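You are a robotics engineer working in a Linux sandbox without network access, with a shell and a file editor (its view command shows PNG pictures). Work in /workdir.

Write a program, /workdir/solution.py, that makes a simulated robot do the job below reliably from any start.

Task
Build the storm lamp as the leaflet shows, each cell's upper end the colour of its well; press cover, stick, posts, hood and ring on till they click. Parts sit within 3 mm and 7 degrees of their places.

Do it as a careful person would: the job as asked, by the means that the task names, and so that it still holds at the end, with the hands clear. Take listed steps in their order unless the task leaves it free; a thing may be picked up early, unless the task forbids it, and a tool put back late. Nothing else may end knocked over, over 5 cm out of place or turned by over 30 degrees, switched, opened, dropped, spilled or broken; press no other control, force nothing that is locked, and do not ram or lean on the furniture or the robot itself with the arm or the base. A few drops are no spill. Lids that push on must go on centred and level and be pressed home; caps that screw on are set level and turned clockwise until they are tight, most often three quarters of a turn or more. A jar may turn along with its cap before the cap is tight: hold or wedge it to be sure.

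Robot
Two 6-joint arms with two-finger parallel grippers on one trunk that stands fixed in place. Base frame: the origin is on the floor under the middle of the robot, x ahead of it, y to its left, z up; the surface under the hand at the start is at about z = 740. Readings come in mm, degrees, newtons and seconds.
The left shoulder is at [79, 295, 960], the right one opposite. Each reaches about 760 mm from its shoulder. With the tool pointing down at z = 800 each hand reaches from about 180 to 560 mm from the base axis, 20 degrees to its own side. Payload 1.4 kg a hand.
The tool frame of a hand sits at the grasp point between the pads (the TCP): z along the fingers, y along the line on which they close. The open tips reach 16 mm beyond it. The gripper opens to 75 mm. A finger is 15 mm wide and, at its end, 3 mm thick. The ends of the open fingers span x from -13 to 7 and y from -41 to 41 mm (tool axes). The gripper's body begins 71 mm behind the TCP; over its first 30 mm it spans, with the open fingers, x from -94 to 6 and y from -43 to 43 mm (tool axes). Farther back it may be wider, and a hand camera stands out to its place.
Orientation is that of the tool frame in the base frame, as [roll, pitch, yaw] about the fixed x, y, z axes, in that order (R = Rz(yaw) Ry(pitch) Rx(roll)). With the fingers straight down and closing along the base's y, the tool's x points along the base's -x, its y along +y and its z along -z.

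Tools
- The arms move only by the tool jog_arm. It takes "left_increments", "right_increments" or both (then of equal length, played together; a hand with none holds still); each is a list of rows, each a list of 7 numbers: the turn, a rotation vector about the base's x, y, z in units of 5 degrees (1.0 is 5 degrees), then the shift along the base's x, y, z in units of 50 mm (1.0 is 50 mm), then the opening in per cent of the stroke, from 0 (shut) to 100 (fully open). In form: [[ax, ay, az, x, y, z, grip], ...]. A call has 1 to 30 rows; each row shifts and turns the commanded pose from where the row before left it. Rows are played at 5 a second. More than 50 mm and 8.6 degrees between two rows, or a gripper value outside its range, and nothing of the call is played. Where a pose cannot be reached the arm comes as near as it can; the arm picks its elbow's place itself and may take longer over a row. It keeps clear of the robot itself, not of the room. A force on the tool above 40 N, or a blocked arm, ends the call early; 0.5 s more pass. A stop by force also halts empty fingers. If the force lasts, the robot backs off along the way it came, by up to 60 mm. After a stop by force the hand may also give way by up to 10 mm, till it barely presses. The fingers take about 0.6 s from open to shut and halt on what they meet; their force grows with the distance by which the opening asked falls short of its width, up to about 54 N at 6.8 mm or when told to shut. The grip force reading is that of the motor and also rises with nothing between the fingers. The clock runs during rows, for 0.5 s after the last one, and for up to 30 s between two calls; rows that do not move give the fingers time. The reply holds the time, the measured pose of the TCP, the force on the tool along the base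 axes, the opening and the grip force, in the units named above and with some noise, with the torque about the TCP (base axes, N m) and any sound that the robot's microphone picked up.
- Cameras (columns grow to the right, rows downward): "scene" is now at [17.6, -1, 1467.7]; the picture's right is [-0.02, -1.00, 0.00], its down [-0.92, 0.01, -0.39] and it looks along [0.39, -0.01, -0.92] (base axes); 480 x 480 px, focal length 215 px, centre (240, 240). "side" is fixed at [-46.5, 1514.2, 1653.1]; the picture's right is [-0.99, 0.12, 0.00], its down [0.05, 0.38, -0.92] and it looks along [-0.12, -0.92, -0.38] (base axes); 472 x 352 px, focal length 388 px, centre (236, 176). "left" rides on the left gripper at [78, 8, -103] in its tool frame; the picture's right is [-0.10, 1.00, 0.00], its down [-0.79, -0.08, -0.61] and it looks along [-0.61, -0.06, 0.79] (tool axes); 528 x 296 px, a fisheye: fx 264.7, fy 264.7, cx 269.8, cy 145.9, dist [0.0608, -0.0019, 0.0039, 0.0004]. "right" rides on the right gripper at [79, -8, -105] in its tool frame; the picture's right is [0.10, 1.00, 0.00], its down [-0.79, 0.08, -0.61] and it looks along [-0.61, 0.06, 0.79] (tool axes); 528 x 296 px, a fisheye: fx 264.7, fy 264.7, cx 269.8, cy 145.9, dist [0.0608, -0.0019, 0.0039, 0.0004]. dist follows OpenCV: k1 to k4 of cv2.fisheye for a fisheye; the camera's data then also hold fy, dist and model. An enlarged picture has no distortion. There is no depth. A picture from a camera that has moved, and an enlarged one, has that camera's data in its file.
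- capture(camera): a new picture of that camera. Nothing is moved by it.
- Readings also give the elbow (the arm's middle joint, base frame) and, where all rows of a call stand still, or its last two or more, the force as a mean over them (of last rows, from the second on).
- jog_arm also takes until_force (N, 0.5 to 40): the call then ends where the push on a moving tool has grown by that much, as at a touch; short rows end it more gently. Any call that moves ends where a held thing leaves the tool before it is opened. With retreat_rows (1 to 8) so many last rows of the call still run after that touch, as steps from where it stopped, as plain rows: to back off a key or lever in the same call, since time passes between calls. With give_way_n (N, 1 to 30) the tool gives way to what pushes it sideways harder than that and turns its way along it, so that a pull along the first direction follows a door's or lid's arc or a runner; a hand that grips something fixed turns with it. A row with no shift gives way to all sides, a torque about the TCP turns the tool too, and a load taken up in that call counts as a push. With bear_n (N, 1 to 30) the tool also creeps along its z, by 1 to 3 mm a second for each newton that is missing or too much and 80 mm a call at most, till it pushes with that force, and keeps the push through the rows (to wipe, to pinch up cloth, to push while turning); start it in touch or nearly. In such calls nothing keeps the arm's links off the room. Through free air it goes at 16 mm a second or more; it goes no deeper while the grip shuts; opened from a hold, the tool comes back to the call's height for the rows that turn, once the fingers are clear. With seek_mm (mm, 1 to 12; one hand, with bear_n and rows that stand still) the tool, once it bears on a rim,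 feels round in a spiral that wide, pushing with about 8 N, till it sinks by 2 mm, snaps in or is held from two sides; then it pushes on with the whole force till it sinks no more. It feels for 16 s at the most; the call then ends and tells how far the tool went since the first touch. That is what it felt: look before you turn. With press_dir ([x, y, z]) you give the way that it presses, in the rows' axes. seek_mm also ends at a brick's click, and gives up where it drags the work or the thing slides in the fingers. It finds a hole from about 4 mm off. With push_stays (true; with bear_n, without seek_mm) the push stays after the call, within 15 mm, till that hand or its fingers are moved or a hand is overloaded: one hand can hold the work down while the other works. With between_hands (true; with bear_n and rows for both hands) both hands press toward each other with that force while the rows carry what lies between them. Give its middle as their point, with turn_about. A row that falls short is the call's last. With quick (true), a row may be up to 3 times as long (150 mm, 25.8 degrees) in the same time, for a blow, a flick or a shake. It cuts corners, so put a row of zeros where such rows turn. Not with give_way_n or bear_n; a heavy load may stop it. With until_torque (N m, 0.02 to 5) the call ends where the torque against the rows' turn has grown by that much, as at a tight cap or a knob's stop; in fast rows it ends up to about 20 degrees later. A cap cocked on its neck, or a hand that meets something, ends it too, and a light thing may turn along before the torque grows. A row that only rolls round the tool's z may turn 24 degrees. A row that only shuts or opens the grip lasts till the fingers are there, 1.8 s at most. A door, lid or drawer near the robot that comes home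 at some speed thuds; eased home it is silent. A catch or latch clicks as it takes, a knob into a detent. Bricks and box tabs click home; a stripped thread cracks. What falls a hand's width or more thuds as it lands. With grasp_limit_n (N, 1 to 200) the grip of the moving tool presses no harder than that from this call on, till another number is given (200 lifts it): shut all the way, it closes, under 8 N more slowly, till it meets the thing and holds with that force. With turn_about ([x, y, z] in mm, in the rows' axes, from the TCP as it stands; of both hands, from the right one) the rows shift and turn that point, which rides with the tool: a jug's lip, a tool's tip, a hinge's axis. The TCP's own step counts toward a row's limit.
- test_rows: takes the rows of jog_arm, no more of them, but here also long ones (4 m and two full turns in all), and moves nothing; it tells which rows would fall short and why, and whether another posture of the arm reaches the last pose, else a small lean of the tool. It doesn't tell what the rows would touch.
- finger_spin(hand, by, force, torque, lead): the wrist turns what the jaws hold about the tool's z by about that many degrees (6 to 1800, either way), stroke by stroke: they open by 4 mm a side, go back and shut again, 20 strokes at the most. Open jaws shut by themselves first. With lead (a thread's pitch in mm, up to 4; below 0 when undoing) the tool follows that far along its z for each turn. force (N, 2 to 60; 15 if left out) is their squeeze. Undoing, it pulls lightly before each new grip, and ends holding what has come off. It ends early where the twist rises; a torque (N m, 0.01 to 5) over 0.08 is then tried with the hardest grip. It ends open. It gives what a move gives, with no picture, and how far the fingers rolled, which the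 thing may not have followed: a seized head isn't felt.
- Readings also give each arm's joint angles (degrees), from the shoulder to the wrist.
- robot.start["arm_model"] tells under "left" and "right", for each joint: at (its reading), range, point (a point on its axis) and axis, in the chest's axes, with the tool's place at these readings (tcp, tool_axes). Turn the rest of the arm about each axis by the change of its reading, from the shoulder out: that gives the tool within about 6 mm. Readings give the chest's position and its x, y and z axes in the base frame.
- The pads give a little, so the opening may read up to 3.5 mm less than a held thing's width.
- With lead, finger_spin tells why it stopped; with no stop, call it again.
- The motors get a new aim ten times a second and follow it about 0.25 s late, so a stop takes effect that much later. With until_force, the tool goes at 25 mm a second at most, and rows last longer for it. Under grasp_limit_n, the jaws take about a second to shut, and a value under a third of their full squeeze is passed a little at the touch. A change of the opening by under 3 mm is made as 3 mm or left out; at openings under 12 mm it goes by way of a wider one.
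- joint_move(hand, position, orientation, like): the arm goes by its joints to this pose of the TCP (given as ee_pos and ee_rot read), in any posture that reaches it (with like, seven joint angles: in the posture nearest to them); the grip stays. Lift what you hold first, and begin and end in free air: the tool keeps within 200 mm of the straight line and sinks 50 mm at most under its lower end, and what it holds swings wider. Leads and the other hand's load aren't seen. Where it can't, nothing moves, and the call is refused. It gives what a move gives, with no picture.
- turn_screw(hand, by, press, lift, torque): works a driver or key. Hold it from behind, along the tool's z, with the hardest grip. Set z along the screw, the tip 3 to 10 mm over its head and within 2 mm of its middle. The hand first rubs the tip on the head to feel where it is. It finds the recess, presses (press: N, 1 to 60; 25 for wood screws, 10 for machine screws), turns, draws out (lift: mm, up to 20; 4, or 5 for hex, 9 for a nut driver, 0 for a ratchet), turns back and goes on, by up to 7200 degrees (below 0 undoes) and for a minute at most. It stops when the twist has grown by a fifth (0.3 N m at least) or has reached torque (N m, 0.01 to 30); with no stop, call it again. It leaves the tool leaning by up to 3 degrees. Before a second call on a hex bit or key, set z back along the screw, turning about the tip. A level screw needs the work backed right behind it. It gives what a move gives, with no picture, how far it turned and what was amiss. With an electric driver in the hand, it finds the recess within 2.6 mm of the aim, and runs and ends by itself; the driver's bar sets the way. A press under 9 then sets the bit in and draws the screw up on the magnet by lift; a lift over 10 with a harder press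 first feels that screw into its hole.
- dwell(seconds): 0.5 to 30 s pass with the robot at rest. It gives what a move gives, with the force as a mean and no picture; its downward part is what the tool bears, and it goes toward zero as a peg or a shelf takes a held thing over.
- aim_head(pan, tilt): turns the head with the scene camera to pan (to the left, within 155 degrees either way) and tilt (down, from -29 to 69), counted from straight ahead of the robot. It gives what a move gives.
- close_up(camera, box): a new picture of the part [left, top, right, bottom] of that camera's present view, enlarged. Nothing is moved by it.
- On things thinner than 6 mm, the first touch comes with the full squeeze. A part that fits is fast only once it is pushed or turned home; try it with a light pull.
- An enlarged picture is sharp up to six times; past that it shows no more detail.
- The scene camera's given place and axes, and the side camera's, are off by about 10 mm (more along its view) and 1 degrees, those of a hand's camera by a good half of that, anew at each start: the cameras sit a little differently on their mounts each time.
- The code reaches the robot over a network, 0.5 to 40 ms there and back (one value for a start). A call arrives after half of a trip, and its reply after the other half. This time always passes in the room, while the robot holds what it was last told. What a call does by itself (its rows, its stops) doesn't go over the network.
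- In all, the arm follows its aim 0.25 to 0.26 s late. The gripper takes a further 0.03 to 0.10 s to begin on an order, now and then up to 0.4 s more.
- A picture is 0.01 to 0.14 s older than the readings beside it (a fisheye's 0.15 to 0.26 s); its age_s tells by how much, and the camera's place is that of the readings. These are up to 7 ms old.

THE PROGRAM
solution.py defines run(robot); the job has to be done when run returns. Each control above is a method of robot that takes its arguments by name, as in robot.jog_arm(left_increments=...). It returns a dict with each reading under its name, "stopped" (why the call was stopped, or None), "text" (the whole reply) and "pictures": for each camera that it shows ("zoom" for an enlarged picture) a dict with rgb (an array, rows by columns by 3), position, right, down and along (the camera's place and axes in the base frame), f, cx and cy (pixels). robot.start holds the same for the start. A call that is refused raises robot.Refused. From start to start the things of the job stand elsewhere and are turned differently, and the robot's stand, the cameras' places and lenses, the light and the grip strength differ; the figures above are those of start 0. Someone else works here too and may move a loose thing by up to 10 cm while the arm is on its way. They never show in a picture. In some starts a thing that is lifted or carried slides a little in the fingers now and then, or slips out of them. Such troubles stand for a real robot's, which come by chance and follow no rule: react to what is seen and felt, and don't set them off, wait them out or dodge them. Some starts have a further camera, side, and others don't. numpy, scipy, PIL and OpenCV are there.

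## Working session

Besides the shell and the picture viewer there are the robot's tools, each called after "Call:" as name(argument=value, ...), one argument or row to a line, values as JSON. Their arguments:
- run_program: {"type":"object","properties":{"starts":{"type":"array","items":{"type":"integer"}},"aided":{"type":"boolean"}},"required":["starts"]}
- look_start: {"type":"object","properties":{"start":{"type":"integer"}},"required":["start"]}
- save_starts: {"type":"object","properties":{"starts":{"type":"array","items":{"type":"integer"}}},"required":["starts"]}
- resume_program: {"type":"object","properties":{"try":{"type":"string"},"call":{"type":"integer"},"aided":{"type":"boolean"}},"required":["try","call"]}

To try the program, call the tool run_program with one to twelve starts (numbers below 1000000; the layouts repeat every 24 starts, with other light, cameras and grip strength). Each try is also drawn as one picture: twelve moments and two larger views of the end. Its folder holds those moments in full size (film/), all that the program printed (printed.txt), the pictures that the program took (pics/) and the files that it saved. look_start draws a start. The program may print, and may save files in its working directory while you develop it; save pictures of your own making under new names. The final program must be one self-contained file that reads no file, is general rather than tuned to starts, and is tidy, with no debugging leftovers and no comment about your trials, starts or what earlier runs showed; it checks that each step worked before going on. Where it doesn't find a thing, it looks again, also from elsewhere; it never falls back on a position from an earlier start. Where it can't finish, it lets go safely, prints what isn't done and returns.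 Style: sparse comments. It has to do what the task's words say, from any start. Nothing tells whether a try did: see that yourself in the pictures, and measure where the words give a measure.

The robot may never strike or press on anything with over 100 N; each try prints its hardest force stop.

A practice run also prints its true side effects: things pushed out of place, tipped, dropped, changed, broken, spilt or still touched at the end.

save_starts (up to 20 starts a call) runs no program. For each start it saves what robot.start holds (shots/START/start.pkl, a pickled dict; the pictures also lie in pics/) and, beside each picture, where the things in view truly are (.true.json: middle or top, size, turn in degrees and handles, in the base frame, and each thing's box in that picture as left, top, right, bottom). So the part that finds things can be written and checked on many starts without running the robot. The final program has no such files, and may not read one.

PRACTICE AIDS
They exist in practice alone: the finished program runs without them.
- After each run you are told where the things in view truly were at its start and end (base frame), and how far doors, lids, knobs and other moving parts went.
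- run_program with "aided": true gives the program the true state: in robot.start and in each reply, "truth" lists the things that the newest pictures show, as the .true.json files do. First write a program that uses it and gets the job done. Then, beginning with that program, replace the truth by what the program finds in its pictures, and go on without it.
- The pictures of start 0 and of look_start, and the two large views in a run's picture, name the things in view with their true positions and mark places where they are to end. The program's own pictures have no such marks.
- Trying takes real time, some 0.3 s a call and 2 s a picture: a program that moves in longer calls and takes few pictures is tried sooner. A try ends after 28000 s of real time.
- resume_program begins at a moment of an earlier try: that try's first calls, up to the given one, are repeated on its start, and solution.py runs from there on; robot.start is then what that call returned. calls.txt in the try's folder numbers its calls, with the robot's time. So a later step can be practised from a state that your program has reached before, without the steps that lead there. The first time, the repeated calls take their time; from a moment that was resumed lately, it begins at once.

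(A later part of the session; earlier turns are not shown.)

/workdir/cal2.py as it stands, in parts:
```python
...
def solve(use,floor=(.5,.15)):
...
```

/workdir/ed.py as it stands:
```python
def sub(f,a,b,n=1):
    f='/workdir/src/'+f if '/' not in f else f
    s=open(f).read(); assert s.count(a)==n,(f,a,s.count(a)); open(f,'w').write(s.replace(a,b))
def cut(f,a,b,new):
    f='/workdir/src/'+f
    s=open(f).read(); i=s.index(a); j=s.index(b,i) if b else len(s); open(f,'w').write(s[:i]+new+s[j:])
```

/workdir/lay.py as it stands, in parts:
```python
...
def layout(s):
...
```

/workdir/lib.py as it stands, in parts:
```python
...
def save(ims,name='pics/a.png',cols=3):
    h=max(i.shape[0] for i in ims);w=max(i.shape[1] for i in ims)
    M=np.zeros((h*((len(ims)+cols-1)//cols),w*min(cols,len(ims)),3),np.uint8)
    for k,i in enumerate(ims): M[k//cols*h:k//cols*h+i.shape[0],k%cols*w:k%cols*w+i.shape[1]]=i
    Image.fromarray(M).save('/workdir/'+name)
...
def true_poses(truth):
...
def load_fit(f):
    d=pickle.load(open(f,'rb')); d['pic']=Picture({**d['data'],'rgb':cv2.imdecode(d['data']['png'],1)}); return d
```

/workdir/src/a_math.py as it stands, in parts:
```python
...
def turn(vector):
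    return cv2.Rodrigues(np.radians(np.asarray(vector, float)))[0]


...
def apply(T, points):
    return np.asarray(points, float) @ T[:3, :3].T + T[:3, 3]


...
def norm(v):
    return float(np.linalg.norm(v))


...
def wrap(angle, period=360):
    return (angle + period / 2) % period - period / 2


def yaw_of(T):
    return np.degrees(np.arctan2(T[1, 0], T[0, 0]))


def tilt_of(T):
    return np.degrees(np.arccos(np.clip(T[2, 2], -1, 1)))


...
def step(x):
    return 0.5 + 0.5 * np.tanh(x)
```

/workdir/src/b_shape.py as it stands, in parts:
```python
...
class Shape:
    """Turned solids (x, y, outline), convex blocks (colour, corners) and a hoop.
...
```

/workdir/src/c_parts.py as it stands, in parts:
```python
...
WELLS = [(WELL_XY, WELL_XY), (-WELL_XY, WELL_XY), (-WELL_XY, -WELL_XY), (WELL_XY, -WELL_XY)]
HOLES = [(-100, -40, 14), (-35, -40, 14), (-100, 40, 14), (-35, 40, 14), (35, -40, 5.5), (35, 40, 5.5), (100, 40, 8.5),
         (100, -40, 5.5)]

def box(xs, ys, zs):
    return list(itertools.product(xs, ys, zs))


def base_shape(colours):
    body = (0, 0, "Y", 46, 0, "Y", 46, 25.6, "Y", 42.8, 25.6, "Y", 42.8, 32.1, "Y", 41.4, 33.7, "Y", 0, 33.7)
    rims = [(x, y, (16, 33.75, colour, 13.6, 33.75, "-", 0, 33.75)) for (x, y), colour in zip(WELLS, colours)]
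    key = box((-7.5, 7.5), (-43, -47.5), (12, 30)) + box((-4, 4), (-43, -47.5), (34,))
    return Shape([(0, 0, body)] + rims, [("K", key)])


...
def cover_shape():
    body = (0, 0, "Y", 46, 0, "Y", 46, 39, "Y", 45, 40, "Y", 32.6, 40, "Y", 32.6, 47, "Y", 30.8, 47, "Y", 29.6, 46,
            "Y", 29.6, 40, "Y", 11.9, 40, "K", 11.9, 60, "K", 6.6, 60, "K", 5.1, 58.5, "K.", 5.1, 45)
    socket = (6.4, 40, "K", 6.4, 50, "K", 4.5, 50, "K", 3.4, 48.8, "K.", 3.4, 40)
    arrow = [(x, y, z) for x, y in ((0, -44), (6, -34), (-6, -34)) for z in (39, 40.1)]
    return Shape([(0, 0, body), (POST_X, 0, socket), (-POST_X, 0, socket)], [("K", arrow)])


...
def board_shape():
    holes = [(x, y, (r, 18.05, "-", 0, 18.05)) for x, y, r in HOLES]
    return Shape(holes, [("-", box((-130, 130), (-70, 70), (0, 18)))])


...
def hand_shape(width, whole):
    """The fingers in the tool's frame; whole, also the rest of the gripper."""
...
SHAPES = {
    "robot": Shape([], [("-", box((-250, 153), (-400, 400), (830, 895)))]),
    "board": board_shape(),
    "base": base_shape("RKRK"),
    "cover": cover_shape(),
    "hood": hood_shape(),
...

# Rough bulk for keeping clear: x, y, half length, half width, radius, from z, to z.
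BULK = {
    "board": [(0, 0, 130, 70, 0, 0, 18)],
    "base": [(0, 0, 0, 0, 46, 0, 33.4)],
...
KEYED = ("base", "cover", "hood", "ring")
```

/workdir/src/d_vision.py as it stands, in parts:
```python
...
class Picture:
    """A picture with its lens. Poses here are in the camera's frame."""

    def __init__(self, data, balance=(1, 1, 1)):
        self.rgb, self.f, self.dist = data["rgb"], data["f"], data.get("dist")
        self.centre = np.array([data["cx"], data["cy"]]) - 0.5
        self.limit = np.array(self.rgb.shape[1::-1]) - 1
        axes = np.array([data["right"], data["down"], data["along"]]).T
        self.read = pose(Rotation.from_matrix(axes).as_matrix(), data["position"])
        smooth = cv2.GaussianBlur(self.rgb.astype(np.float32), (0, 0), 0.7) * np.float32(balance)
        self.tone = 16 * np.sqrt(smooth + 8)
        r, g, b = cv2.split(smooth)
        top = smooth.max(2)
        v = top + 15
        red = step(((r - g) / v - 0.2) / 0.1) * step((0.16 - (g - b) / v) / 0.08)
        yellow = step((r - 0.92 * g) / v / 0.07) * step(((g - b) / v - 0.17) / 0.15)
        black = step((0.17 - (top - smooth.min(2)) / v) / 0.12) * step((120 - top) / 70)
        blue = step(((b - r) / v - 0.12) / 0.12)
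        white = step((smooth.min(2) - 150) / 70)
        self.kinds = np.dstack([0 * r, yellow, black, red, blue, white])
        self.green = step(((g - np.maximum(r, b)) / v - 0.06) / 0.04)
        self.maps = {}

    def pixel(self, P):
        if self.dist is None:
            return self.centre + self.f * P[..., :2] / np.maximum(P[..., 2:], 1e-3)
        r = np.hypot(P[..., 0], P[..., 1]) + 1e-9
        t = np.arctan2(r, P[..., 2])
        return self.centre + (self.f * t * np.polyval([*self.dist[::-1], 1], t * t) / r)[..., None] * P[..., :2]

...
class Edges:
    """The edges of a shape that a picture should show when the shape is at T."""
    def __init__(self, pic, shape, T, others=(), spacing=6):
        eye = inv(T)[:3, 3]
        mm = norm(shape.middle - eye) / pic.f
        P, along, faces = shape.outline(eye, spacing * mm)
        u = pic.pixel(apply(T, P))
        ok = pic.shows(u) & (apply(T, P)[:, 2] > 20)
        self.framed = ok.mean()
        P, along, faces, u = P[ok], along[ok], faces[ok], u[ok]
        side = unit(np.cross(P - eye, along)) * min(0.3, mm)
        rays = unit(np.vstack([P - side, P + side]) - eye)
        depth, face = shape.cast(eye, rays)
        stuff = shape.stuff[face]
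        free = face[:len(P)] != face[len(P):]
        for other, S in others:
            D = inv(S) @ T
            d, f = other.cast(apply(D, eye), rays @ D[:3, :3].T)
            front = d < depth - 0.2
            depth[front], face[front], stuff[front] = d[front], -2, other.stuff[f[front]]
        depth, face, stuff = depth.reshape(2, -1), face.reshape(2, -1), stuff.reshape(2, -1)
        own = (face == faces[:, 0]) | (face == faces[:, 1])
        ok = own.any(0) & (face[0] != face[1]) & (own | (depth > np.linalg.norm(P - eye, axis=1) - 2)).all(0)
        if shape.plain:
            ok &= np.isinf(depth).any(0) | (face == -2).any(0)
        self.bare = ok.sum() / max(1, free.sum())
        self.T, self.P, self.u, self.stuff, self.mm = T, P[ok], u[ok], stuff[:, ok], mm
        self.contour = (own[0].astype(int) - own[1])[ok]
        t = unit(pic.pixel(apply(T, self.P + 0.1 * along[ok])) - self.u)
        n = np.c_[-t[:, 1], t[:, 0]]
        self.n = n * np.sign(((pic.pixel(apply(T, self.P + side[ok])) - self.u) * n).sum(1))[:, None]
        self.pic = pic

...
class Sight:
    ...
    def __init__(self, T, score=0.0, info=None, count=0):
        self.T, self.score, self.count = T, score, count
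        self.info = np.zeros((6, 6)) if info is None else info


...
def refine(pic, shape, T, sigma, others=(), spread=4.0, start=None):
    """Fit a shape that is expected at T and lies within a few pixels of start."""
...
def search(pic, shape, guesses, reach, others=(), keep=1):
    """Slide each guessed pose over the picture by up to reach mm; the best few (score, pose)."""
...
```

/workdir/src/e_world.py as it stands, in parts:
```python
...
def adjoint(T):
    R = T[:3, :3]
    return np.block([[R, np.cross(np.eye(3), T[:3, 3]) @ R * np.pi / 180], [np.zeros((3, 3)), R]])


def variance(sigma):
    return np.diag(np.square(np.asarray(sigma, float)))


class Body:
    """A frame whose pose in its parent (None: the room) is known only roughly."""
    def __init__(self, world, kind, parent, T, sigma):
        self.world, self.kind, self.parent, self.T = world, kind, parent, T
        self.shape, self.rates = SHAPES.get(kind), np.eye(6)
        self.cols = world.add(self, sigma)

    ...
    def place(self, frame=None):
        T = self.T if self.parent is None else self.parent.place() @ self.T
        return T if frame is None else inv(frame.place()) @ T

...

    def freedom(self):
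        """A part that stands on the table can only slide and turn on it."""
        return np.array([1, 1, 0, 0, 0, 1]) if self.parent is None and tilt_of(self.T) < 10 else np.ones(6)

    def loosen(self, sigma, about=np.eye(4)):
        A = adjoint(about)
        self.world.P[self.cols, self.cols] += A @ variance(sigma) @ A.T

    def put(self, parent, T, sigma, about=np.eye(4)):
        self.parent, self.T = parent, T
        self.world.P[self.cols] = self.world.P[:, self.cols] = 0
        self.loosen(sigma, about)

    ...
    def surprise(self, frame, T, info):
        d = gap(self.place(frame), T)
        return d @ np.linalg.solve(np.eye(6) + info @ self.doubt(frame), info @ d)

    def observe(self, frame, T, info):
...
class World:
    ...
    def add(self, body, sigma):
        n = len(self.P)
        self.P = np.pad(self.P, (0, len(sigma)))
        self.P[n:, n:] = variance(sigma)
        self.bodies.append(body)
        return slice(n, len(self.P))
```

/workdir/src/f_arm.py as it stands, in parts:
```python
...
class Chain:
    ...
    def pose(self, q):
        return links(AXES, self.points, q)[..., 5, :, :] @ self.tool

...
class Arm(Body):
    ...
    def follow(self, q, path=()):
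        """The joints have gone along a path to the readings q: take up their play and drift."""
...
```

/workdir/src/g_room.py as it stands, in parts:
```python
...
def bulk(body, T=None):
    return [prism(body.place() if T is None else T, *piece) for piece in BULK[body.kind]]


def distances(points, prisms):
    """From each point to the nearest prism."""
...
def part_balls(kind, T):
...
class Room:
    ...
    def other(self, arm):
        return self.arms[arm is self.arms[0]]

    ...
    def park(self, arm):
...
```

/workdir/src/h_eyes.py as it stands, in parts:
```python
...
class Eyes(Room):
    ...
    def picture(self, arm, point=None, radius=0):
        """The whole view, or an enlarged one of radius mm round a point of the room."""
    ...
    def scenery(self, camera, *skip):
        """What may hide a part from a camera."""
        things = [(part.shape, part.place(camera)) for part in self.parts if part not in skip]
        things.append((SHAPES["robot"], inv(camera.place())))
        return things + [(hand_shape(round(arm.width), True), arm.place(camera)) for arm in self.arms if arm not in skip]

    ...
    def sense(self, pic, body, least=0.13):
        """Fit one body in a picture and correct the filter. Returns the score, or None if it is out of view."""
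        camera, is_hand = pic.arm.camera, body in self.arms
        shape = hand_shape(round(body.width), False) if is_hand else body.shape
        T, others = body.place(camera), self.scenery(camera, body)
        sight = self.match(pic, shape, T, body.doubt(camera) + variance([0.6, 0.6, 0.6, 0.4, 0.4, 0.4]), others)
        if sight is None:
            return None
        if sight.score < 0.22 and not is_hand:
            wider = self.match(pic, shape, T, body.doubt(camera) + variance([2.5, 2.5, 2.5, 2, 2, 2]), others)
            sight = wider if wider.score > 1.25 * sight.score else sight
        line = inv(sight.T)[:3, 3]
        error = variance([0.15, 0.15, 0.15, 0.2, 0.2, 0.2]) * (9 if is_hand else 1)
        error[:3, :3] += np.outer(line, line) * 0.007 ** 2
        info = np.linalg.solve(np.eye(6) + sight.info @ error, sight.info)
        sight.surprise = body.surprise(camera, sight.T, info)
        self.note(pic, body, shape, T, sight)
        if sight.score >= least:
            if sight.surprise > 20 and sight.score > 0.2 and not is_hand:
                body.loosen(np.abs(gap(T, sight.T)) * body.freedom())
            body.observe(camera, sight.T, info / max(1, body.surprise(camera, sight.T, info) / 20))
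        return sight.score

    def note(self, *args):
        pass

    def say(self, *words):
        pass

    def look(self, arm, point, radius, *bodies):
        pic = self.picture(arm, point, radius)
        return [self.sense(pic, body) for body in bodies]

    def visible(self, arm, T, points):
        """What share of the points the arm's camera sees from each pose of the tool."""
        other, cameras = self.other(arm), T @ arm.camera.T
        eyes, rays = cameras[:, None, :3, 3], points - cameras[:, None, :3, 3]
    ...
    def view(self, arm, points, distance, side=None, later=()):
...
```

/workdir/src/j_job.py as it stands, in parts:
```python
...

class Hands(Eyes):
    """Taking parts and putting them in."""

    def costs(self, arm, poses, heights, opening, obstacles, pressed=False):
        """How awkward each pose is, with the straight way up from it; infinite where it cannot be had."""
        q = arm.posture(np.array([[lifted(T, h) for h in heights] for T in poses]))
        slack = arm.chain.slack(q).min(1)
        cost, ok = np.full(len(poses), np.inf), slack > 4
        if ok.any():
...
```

View /workdir/pics/a.png

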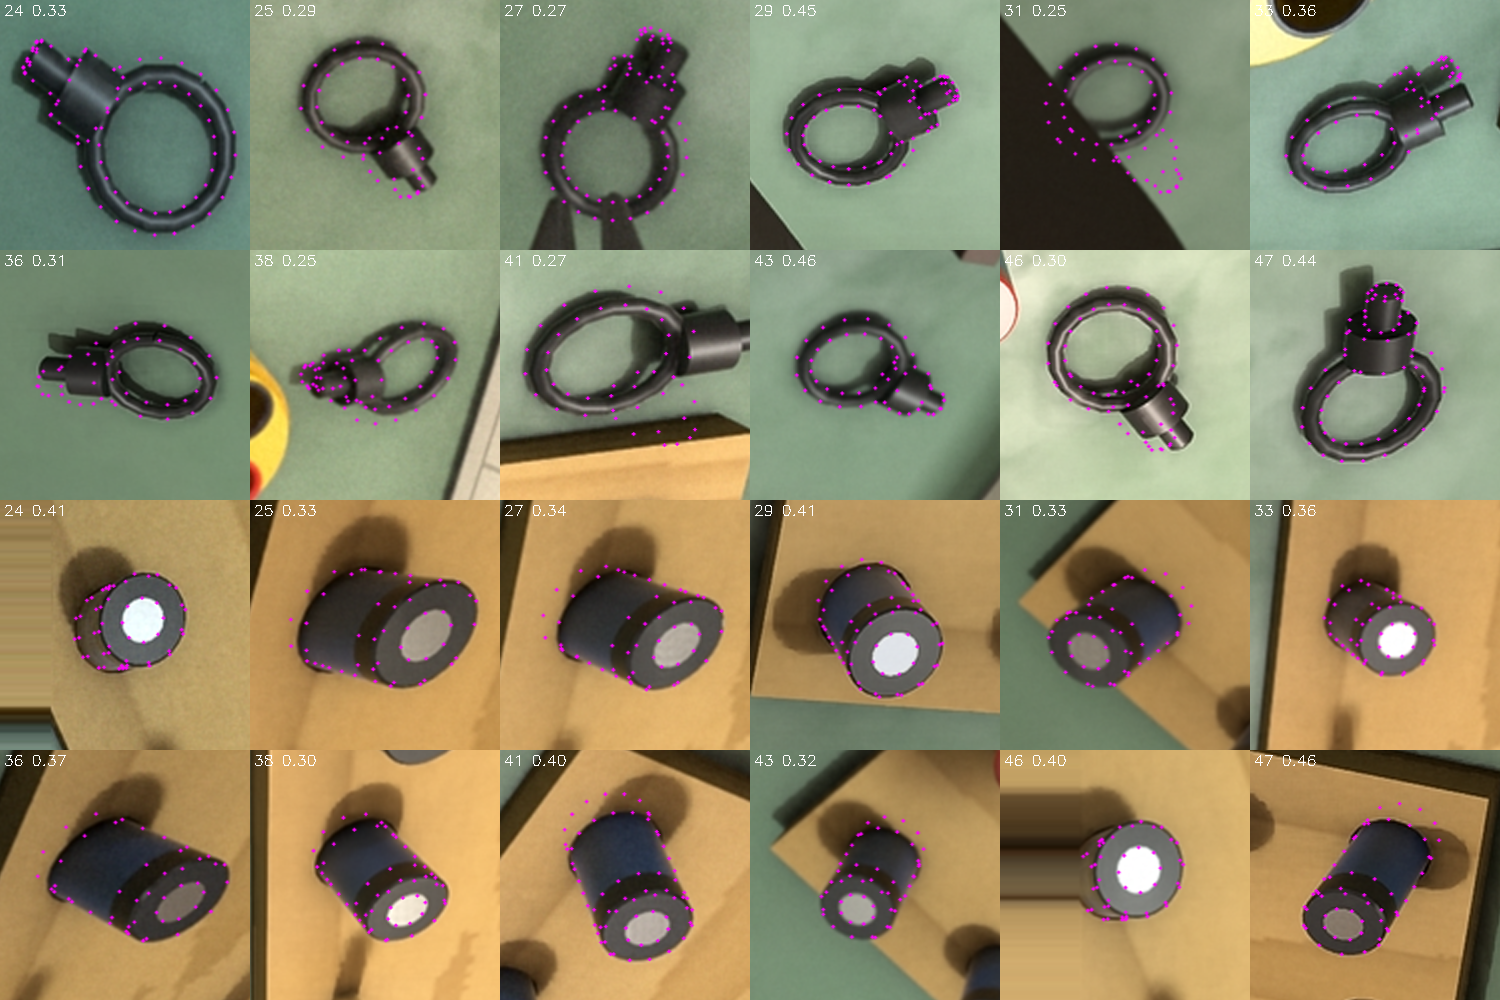

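```bash
cd /workdir; cat > d4.py <<'E'
from lib import *
O=sum([pickle.load(open(f,'rb')) for f in glob.glob('/tmp/d1_*.pkl')],[]); ims=[]
for k in sys.argv[1:]:
  for st in sorted({x['st'] for x in O}):
    x=max([x for x in O if x['kind']==k and x['vis']>.5 and x['dist']<38 and x['st']==st],key=lambda x:x['score'])
    d=[d for _,_,pics in pickle.load(open('runs/025_start%d/survey.pkl'%st,'rb')) for s,d in pics if s==x['s']][0]
    pic=Picture({**d,'rgb':cv2.imdecode(d['png'],1)}); u=pic.pixel(apply(x['T'],SHAPES[k].middle))
    sm=cv2.GaussianBlur(pic.rgb.astype(np.float32),(0,0),.7); r,g,b=cv2.split(sm); v=sm.max(2)+15; gr=(g-(r+b)/2)/v
    A=[cv2.cvtColor(np.clip(m*255,0,255).astype(np.uint8),cv2.COLOR_GRAY2RGB) for m in(pic.kinds[...,2],(gr+.05)/.25)]
    ims.append(np.hstack([cv2.getRectSubPix(a,(125,125),tuple(u)) for a in [pic.rgb]+A]))
save(ims,cols=4)
E
python d4.py ring reflector
```

```text
(no output)
```

View /workdir/pics/a.png

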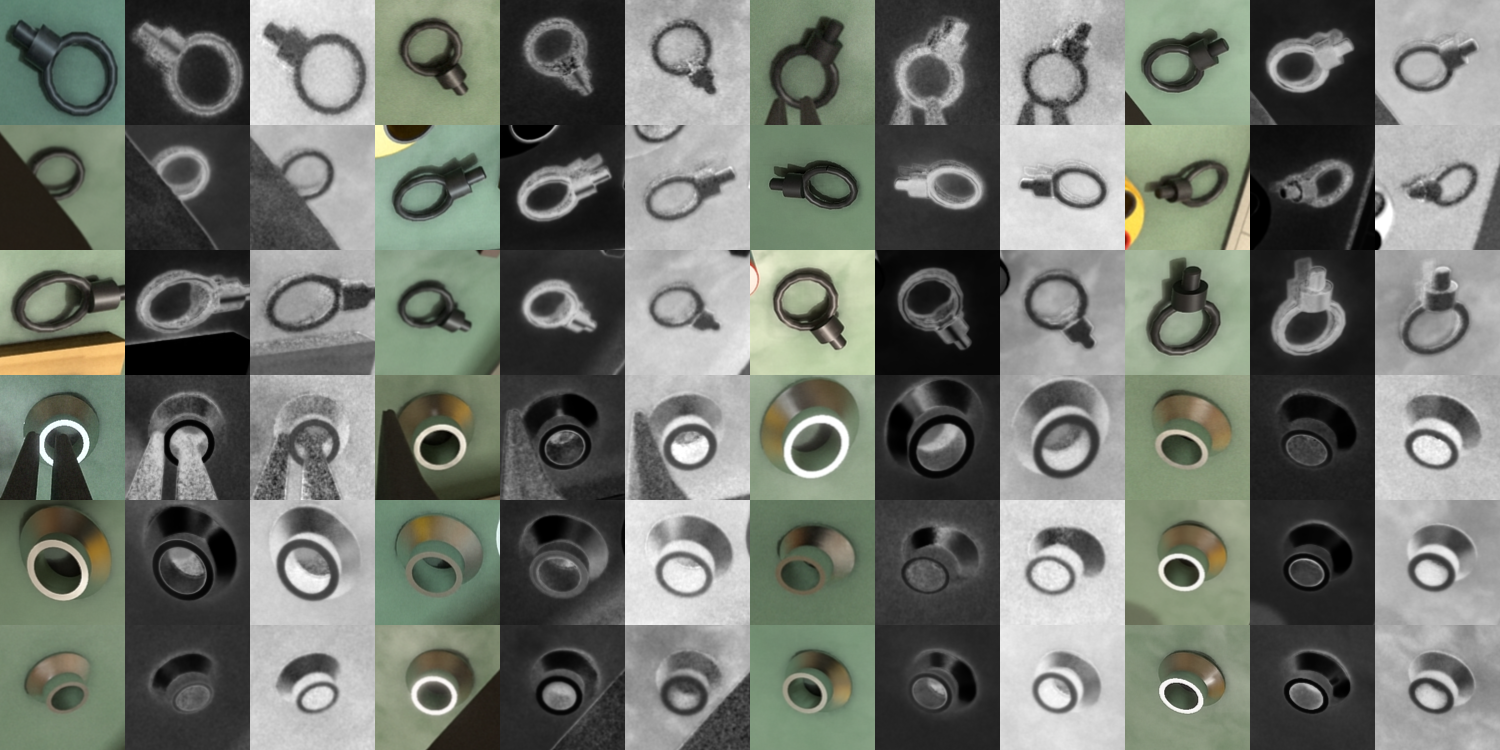

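```bash
cd /workdir; cat > r1.py <<'E'
# regression of stored fits: score and pose change with the present vision code
from lib import *
import collections
R=collections.defaultdict(list)
for f in sorted(glob.glob('runs/024_start[02]/fits/*.pkl'))[::4]:
    d=load_fit(f)
    for k,(T0,T,sc) in d['fits'].items():
        if k[0]=='hand': 
            i=int(d['side']=='right'); sh=hand_shape(d['hands'][i][0],False); oth=[]
        else:
            sh=SHAPES[k[0]]; oth=[(SHAPES[q[0]],S) for q,S in d['parts'].items() if q!=k]+[(hand_shape(w,True),S) for w,S in d['hands']]+[(SHAPES['robot'],inv(d['cam']))]
        s=refine(d['pic'],sh,T,[1.5]*3+[1]*3,oth,2)
        if s.count>30: R[k[0]].append([s.score,sc,norm(gap(T,s.T)[:3])])
for k,v in R.items(): v=np.array(v); print('%-11s n%3d new %.3f old %.3f low %.2f move %.2f'%(k,len(v),*v.mean(0)[:2],np.percentile(v[:,0],10),np.median(v[:,2])))
E
python r1.py; python - <<'E'
from ed import *
cut('d_vision.py','    def __init__(self, data, balance','    def pixel(','''    def __init__(self, data):
        self.rgb, self.f, self.dist = data["rgb"], data["f"], data.get("dist")
        self.centre = np.array([data["cx"], data["cy"]]) - 0.5
        self.limit = np.array(self.rgb.shape[1::-1]) - 1
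        axes = np.array([data["right"], data["down"], data["along"]]).T
        self.read = pose(Rotation.from_matrix(axes).as_matrix(), data["position"])
        smooth = cv2.GaussianBlur(self.rgb.astype(np.float32), (0, 0), 0.7)
        r, g, b = cv2.split(smooth)
        top = smooth.max(2)
        v = top + 15
        green = cv2.GaussianBlur((g - (r + b) / 2) / v, (0, 0), 0.7)
        self.tone = np.dstack([16 * np.sqrt(smooth + 8), 150 * green])
        red = step(((r - g) / v - 0.2) / 0.1) * step((0.16 - (g - b) / v) / 0.08)
        yellow = step((r - 0.92 * g) / v / 0.07) * step(((g - b) / v - 0.17) / 0.15)
        black = step((0.3 - (top - smooth.min(2)) / v) / 0.12) * step((140 - top) / 70) * step((0.06 - green) / 0.045)
        blue = step(((b - r) / v - 0.12) / 0.12)
        white = step((smooth.min(2) - 150) / 70)
        self.kinds = np.dstack([0 * r, yellow, black, red, blue, white])
        self.maps = {}

''')
sub('c_parts.py','[("-", box((-130, 130)','[("Y", box((-130, 130)')
E
python r1.py
```

```text
hand        n  1 new 0.391 old 0.406 low 0.39 move 0.07
black cell  n 67 new 0.352 old 0.351 low 0.27 move 0.14
base        n 43 new 0.461 old 0.448 low 0.40 move 0.03
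red cell    n 35 new 0.376 old 0.371 low 0.33 move 0.20
cover       n 43 new 0.388 old 0.319 low 0.32 move 0.10
stick       n 19 new 0.437 old 0.418 low 0.32 move 0.15
reflector   n 14 new 0.389 old 0.337 low 0.35 move 0.06
globe       n 21 new 0.475 old 0.482 low 0.38 move 1.37
post        n 15 new 0.394 old 0.327 low 0.35 move 0.26
hood        n  6 new 0.410 old 0.410 low 0.39 move 0.01
hand        n  1 new 0.473 old 0.406 low 0.47 move 0.03
black cell  n 67 new 0.375 old 0.351 low 0.30 move 0.13
base        n 43 new 0.465 old 0.448 low 0.41 move 0.04
red cell    n 35 new 0.380 old 0.371 low 0.33 move 0.17
cover       n 43 new 0.393 old 0.319 low 0.33 move 0.11
stick       n 19 new 0.446 old 0.418 low 0.33 move 0.17
reflector   n 14 new 0.393 old 0.337 low 0.35 move 0.06
globe       n 21 new 0.483 old 0.482 low 0.38 move 1.40
post        n 15 new 0.391 old 0.327 low 0.32 move 0.27
hood        n  6 new 0.413 old 0.410 low 0.39 move 0.02
```

```bash
cd /workdir; python - <<'E'
from ed import *
sub('e_world.py','''    def freedom(self):
        """A part that stands on the table can only slide and turn on it."""
        return np.array([1, 1, 0, 0, 0, 1]) if self.parent is None and tilt_of(self.T) < 10 else np.ones(6)

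''','''    def level(self):
        """The room's axes in the middle of a part, in that part's frame."""
        return pose(self.place()[:3, :3].T, self.shape.middle)

''')
sub('h_eyes.py','''                body.loosen(np.abs(gap(T, sight.T)) * body.freedom())
''','''                level = body.level()
                body.loosen(np.abs(gap(T @ level, sight.T @ level)) * (1 if body.parent else [1, 1, 0, 0, 0, 1]), level)
''')
sub('d_vision.py','''        self.bare = ok.sum() / max(1, free.sum())
''','''        self.share *= ok.sum() / max(1, free.sum())
''')
sub('d_vision.py','self.framed = ok.mean()','self.share = ok.mean()')
sub('c_parts.py','''    key = box((-7.5, 7.5), (-43, -47.5), (12, 30)) + box((-4, 4), (-43, -47.5), (34,))
    return Shape([(0, 0, body)] + rims, [("K", key)])''','''    return Shape([(0, 0, body)] + rims, [KEY])''')
sub('c_parts.py','''    arrow = [(x, y, z) for x, y in ((0, -44), (6, -34), (-6, -34)) for z in (39, 40.1)]
''','')
sub('c_parts.py','[("K", arrow)]','[ARROW]')
sub('c_parts.py','''def base_shape(''','''KEY = "K", box((-7.5, 7.5), (-43, -47.5), (12, 30)) + box((-4, 4), (-43, -47.5), (34,))
ARROW = "K", [(x, y, z) for x, y in ((0, -44), (6, -34), (-6, -34)) for z in (39, 40.1)]


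def base_shape(''')
sub('c_parts.py','''# Rough bulk''','''CELLS = ("red cell", "black cell")
COUNTS = {"board": 1, "base": 1, "cover": 1, "hood": 1, "globe": 1, "reflector": 1, "ring": 1, "red cell": 2, "black cell": 2}
MARKS = {"base": (Shape([], [KEY]), 90), "cover": (Shape([], [ARROW]), 180)}

# How each part rests on its side, with its middle over the origin.
LYING = {kind: pose(turn([tilt, 0, 0]), height * UP) @ pose(p=-SHAPES[kind].middle) for kind, tilt, height in (
    ("red cell", 90, 13), ("black cell", 90, 13), ("stick", 90, 8), ("post", 90, 5), ("globe", 90, 28.5), ("ring", 100.6, 8.4))}

# Rough bulk''')
sub('c_parts.py','''HOLES = [(-100, -40, 14), (-35, -40, 14), (-100, 40, 14), (-35, 40, 14), (35, -40, 5.5), (35, 40, 5.5), (100, 40, 8.5),
         (100, -40, 5.5)]''','''# The board's holes: x, y, radius and the height of the floor.
HOLES = ([(x, y, 14, 5) for x in (-100, -35) for y in (-40, 40)]
         + [(35, -40, 5.5, 9), (35, 40, 5.5, 9), (100, -40, 5.5, 9), (100, 40, 8.5, 6)])''')
sub('c_parts.py','for x, y, r in HOLES]','for x, y, r, _ in HOLES]')
sub('j_job.py','class Hands(Eyes)','class Hands(Finder)')
E
cat > src/i_find.py <<'E'


# ---------------------------------------------------------------- finding the parts

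SPOTS = np.array([(x, y) for y in (-120, 40, 200, -280, 360, -440) for x in (390, 230, 550)], float)


def patch(spot, half=80):
    return np.array([[spot[0] + x, spot[1] + y, TABLE + 20] for x in (-half, 0, half) for y in (-half, 0, half)])


def overlap(kind, T, other):
    balls = part_balls(kind, T)
    return (distances(np.vstack([balls[:, :3], apply(T, SHAPES[kind].middle)]), bulk(other))).min() < 0


class Finder(Eyes):
    """The search for the parts on the table."""

    def nearer(self, point):
        return self.arms[int(point[1] < 0)]

    def explore(self, spots, swap=False):
        """Visit spots of the table in turn; yields an enlarged picture of each."""
        spots = list(map(tuple, spots))
        while spots:
            arm = self.nearer(spots[0])
            if abs(spots[0][1]) < 200:
                arm = self.other(arm) if swap else arm
                if abs(self.other(arm).place()[1, 3]) < 250:
                    self.park(self.other(arm))
            self.view(arm, patch(spots[0]), 300)
            eye = arm.camera.place()[:3, 3]
            for spot in spots[:1] + [spot for spot in spots[1:] if norm(eye[:2] - spot) < eye[2] - TABLE
                                     and self.visible(arm, arm.place()[None], patch(spot))[0] > 0.85]:
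                spots.remove(spot)
                yield spot, self.picture(arm, [*spot, TABLE + 20], 150)

    def over_board(self, point):
        return any(distances(np.array([*point[:2], TABLE + 5]), bulk(board)) < 0 for board in self.get("board"))

    def sightings(self, pic, spot, kind, rest, others):
        """The likeliest places near a spot for a part that rests in this way: (merit, sight, pose on the table)."""
        shape, camera, lying = SHAPES[kind], pic.arm.camera, tilt_of(rest) > 45
        middle, eye = apply(rest, shape.middle), camera.place()[:3, 3]
        yaws = range(0, 360, 24) if lying else {"board": (-10, 0, 10), "base": (0, 22, 45, 67)}.get(kind, (0,))

        def stood(point, yaw):
            return at(*point[:2], TABLE + self.over_board(point) * (18 if lying else 5 * (kind in CELLS)), yaw) @ rest

        def slide(point, yaws, reach):
            guesses = [inv(camera.place()) @ stood(point, yaw) for yaw in yaws]
            if Edges(pic, shape, guesses[0], others, 12).share < 0.45:
                return 0, point, 0
            score, T = search(pic, shape, guesses, reach, others)[0]
            T = camera.place() @ T
            ray = apply(T, shape.middle) - eye
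            height = apply(stood(point, 0), shape.middle)[2]
            return score, eye + ray * (height - eye[2]) / ray[2] - middle, yaw_of(T @ inv(rest))

        steps = np.arange(-2, 3) * 70 if kind == "board" else np.arange(-1, 2) * 70
        rough, found = [slide(np.add(spot, d), yaws, 42) for d in itertools.product(steps, steps)], []
        for score, point, yaw in sorted(rough, key=lambda r: -r[0])[:3]:
            if score < 0.04 or any(norm(point[:2] - T[:2, 3]) < 15 for _, _, T in found):
                continue
            fine = yaw + np.arange(-12, 13, 3) if lying or kind == "board" else range(0, 360, 6) if kind in KEYED else (0,)
            T = stood(*slide(point, fine, 10)[1:])
            D = inv(camera.place()) @ T
            A, B = adjoint(inv(D)), adjoint(pose(T[:3, :3].T, shape.middle))
            doubt = A @ camera.doubt() @ A.T + B @ variance([4, 4, 2, 1, 1, 5]) @ B.T
            sight = refine(pic, shape, D, np.linalg.inv(doubt), others)
            share = Edges(pic, shape, sight.T, others).share
            found.append((sight.score * min(1, share / 0.75), sight, T))
        return found

    def admit(self, pic, kind, merit, sight, T):
        """Take a sighting into the map, unless something better explains that place."""
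        rivals = [part for part in self.parts if kind == part.kind == "board"
                  or "board" not in (kind, part.kind) and overlap(kind, T, part)]
        part = next((part for part in rivals if part.kind == kind and abs(gap(part.T, T)[3:]).max() < 10
                     and norm(gap(part.T, T)[:3]) < 25), None)
        if any(rival.merit > merit for rival in rivals if rival is not part):
            return
        self.parts = [one for one in self.parts if one not in rivals]
        part = part or Body(self.world, kind, None, T, [0] * 6)
        if part not in rivals or part.merit < min(merit, 0.4):
            self.stand(part, T, 20)
        part.merit = max(part.merit, merit)
        self.parts.append(part)
        if merit > 0.4:
            self.take_in(pic, part, sight)

    def stand(self, part, T, spread):
        part.put(None, T, [0] * 6)
        loose = 3 if self.over_board(T[:3, 3]) and part.kind != "board" or tilt_of(T) > 45 else 0.2
        part.loosen([spread, spread, loose / 2, loose, loose, 6], part.level())

    def scan(self, pic, spot, kinds):
        camera, finds = pic.arm.camera, []
        for kind in kinds:
            others = self.scenery(camera, *[part for part in self.parts if "board" in (kind, part.kind) == (kind, part.kind)[:0] or kind == "board" or part.kind != "board"])
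            finds += [(kind, *find) for find in self.sightings(pic, spot, kind, LYING[kind] if kind == "ring" else at(), others)]
        for find in sorted(finds, key=lambda find: -find[1]):
            if find[1] > 0.24:
                self.admit(pic, *find)
E
python - <<'E'
from ed import *
sub('i_find.py','''if "board" in (kind, part.kind) == (kind, part.kind)[:0] or kind == "board" or part.kind != "board"]''','''if kind == "board" or part.kind != "board"]''')
cut('h_eyes.py','''        line = inv(sight.T)[:3, 3]''','    def note(','''        if sight.score >= least:
            self.take_in(pic, body, sight)
        self.note(pic, body, shape, T, sight)
        return sight.score

    def take_in(self, pic, body, sight):
        """Correct the filter by a fit; a clear fit in an unexpected place means that the part has moved."""
        camera, line = pic.arm.camera, inv(sight.T)[:3, 3]
        error = variance([0.15, 0.15, 0.15, 0.2, 0.2, 0.2]) * (9 if body in self.arms else 1)
        error[:3, :3] += np.outer(line, line) * 0.007 ** 2
        info = np.linalg.solve(np.eye(6) + sight.info @ error, sight.info)
        sight.surprise = body.surprise(camera, sight.T, info)
        if sight.surprise > 20 and sight.score > 0.24 and body not in self.arms:
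            level = body.level()
            moved = np.abs(gap(body.place(camera) @ level, sight.T @ level))
            body.loosen(moved * (1 if body.parent else [1, 1, 0, 0, 0, 1]), level)
        body.observe(camera, sight.T, info / max(1, body.surprise(camera, sight.T, info) / 20))

''')
sub('e_world.py','self.shape, self.rates = SHAPES.get(kind), np.eye(6)','self.shape, self.rates, self.merit = SHAPES.get(kind), np.eye(6), 0')
sub('d_vision.py','self.T, self.score, self.count = T, score, count','self.T, self.score, self.count, self.surprise = T, score, count, -1')
sub('c_parts.py','"board": [(0, 0, 130, 70, 0, 0, 18)]','"board": [(0, 0, 129, 69, 1, 0, 18)]')
E
cat > d5.py <<'E'
from devlib import *
import dev2
from lay import layout
for st in map(int,sys.argv[1:]):
    d='runs/025_start%d/'%st; j=pickle.load(open(glob.glob(d+'ck_first*')[0],'rb')); V=pickle.load(open(d+'survey.pkl','rb')); TR=true_poses(layout(st%24)); t0=time.time()
    for side,qs,pics in V:
        for a,(q,w) in zip(j.arms,qs): a.follow(q); a.width=w
        for s,dd in pics:
            pic=Picture({**dd,'rgb':cv2.imdecode(dd['png'],1)}); pic.arm=j.arms[side=='right']; j.scan(pic,s,COUNTS)
    o=[]
    for k in COUNTS:
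        for p in sorted(j.get(k),key=lambda p:-p.merit):
            dist,T=min([(norm(apply(p.T,p.shape.middle)[:2]-apply(Tt,p.shape.middle)[:2]),Tt) for n,Tt,_ in TR if n==k],key=lambda x:x[0])
            dy=wrap(yaw_of(p.T)-yaw_of(T)-90*(k=='board'),180 if k=='hood' else 360)
            o.append('%s %.2f %s'%(k[:4],p.merit,'FALSE' if dist>30 else '%d'%dist+('/%d'%dy if k in KEYED+('board',) else '')))
    print(st,'%ds'%(time.time()-t0),' | '.join(o),flush=True)
E
export OMP_NUM_THREADS=1 OPENBLAS_NUM_THREADS=1; (timeout 570 python d5.py 24 27 31 36 41 46 &  timeout 570 python d5.py 25 29 33 38 43 47; wait)
```

```text
24 77s boar 0.54 2/0 | base 0.50 2/0 | cove 0.45 1/0 | hood 0.52 1/0 | glob 0.58 2 | refl 0.39 6 | ring 0.34 6/0 | red  0.58 2 | red  0.54 3 | blac 0.37 5 | blac 0.37 2
25 78s boar 0.57 1/0 | base 0.50 3/-1 | cove 0.39 2/0 | hood 0.48 5/0 | glob 0.68 5 | refl 0.38 6 | ring 0.35 2/-2 | red  0.51 3 | red  0.34 4 | blac 0.34 2 | blac 0.32 6
29 78s boar 0.59 6/-1 | base 0.55 7/0 | cove 0.39 5/0 | hood 0.41 8/0 | glob 0.50 11 | refl 0.38 10 | ring 0.42 5/-3 | red  0.55 4 | red  0.53 7 | blac 0.41 7 | blac 0.37 14
27 81s boar 0.55 5/0 | base 0.42 4/0 | cove 0.43 4/0 | hood 0.43 5/0 | glob 0.62 5 | refl 0.41 5 | ring 0.29 3/3 | red  0.50 6 | red  0.37 5 | blac 0.35 3 | blac 0.30 7
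33 80s boar 0.47 6/0 | base 0.47 5/0 | cove 0.46 2/0 | hood 0.51 4/0 | glob 0.57 4 | refl 0.39 1 | ring 0.35 5/4 | red  0.48 7 | red  0.46 6 | blac 0.35 8 | blac 0.35 8
31 86s boar 0.46 4/0 | base 0.55 4/0 | cove 0.42 6/0 | hood 0.50 5/0 | glob 0.62 6 | refl 0.44 7 | ring 0.27 11/37 | red  0.50 4 | red  0.47 5 | blac 0.34 14 | blac 0.34 12
38 78s boar 0.51 4/0 | base 0.53 4/0 | cove 0.43 5/0 | hood 0.48 4/0 | glob 0.56 4 | refl 0.39 0 | ring 0.29 12/-4 | red  0.53 5 | red  0.49 5 | blac 0.37 11 | blac 0.36 10
36 78s boar 0.52 8/0 | base 0.50 23/-3 | cove 0.43 7/-3 | hood 0.45 14/-3 | glob 0.54 18 | refl 0.28 24 | ring 0.43 6/5 | red  0.50 7 | red  0.46 23 | red  0.43 6 | blac 0.42 29 | blac 0.40 29 | blac 0.37 7 | blac 0.35 6
43 75s boar 0.50 11/-1 | base 0.51 12/-1 | cove 0.42 16/177 | hood 0.45 17/-2 | glob 0.56 20 | refl 0.36 18 | ring 0.43 8/-1 | red  0.43 6 | red  0.34 3 | blac 0.32 6 | blac 0.31 6
41 74s boar 0.55 2/0 | base 0.51 1/0 | cove 0.37 13/-2 | hood 0.49 3/0 | glob 0.59 3 | refl 0.39 3 | red  0.55 3 | red  0.55 3 | red  0.39 19 | blac 0.42 2 | blac 0.38 8
47 76s boar 0.58 1/0 | base 0.54 1/0 | cove 0.46 1/0 | hood 0.50 0/0 | glob 0.59 0 | refl 0.43 1 | ring 0.41 2/2 | red  0.58 0 | red  0.57 0 | blac 0.48 5 | blac 0.43 5
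46 78s boar 0.57 4/0 | base 0.57 5/0 | cove 0.46 5/0 | hood 0.50 4/0 | glob 0.63 2 | refl 0.40 3 | ring 0.46 5/-2 | red  0.56 4 | red  0.38 4 | blac 0.38 8 | blac 0.37 6
```

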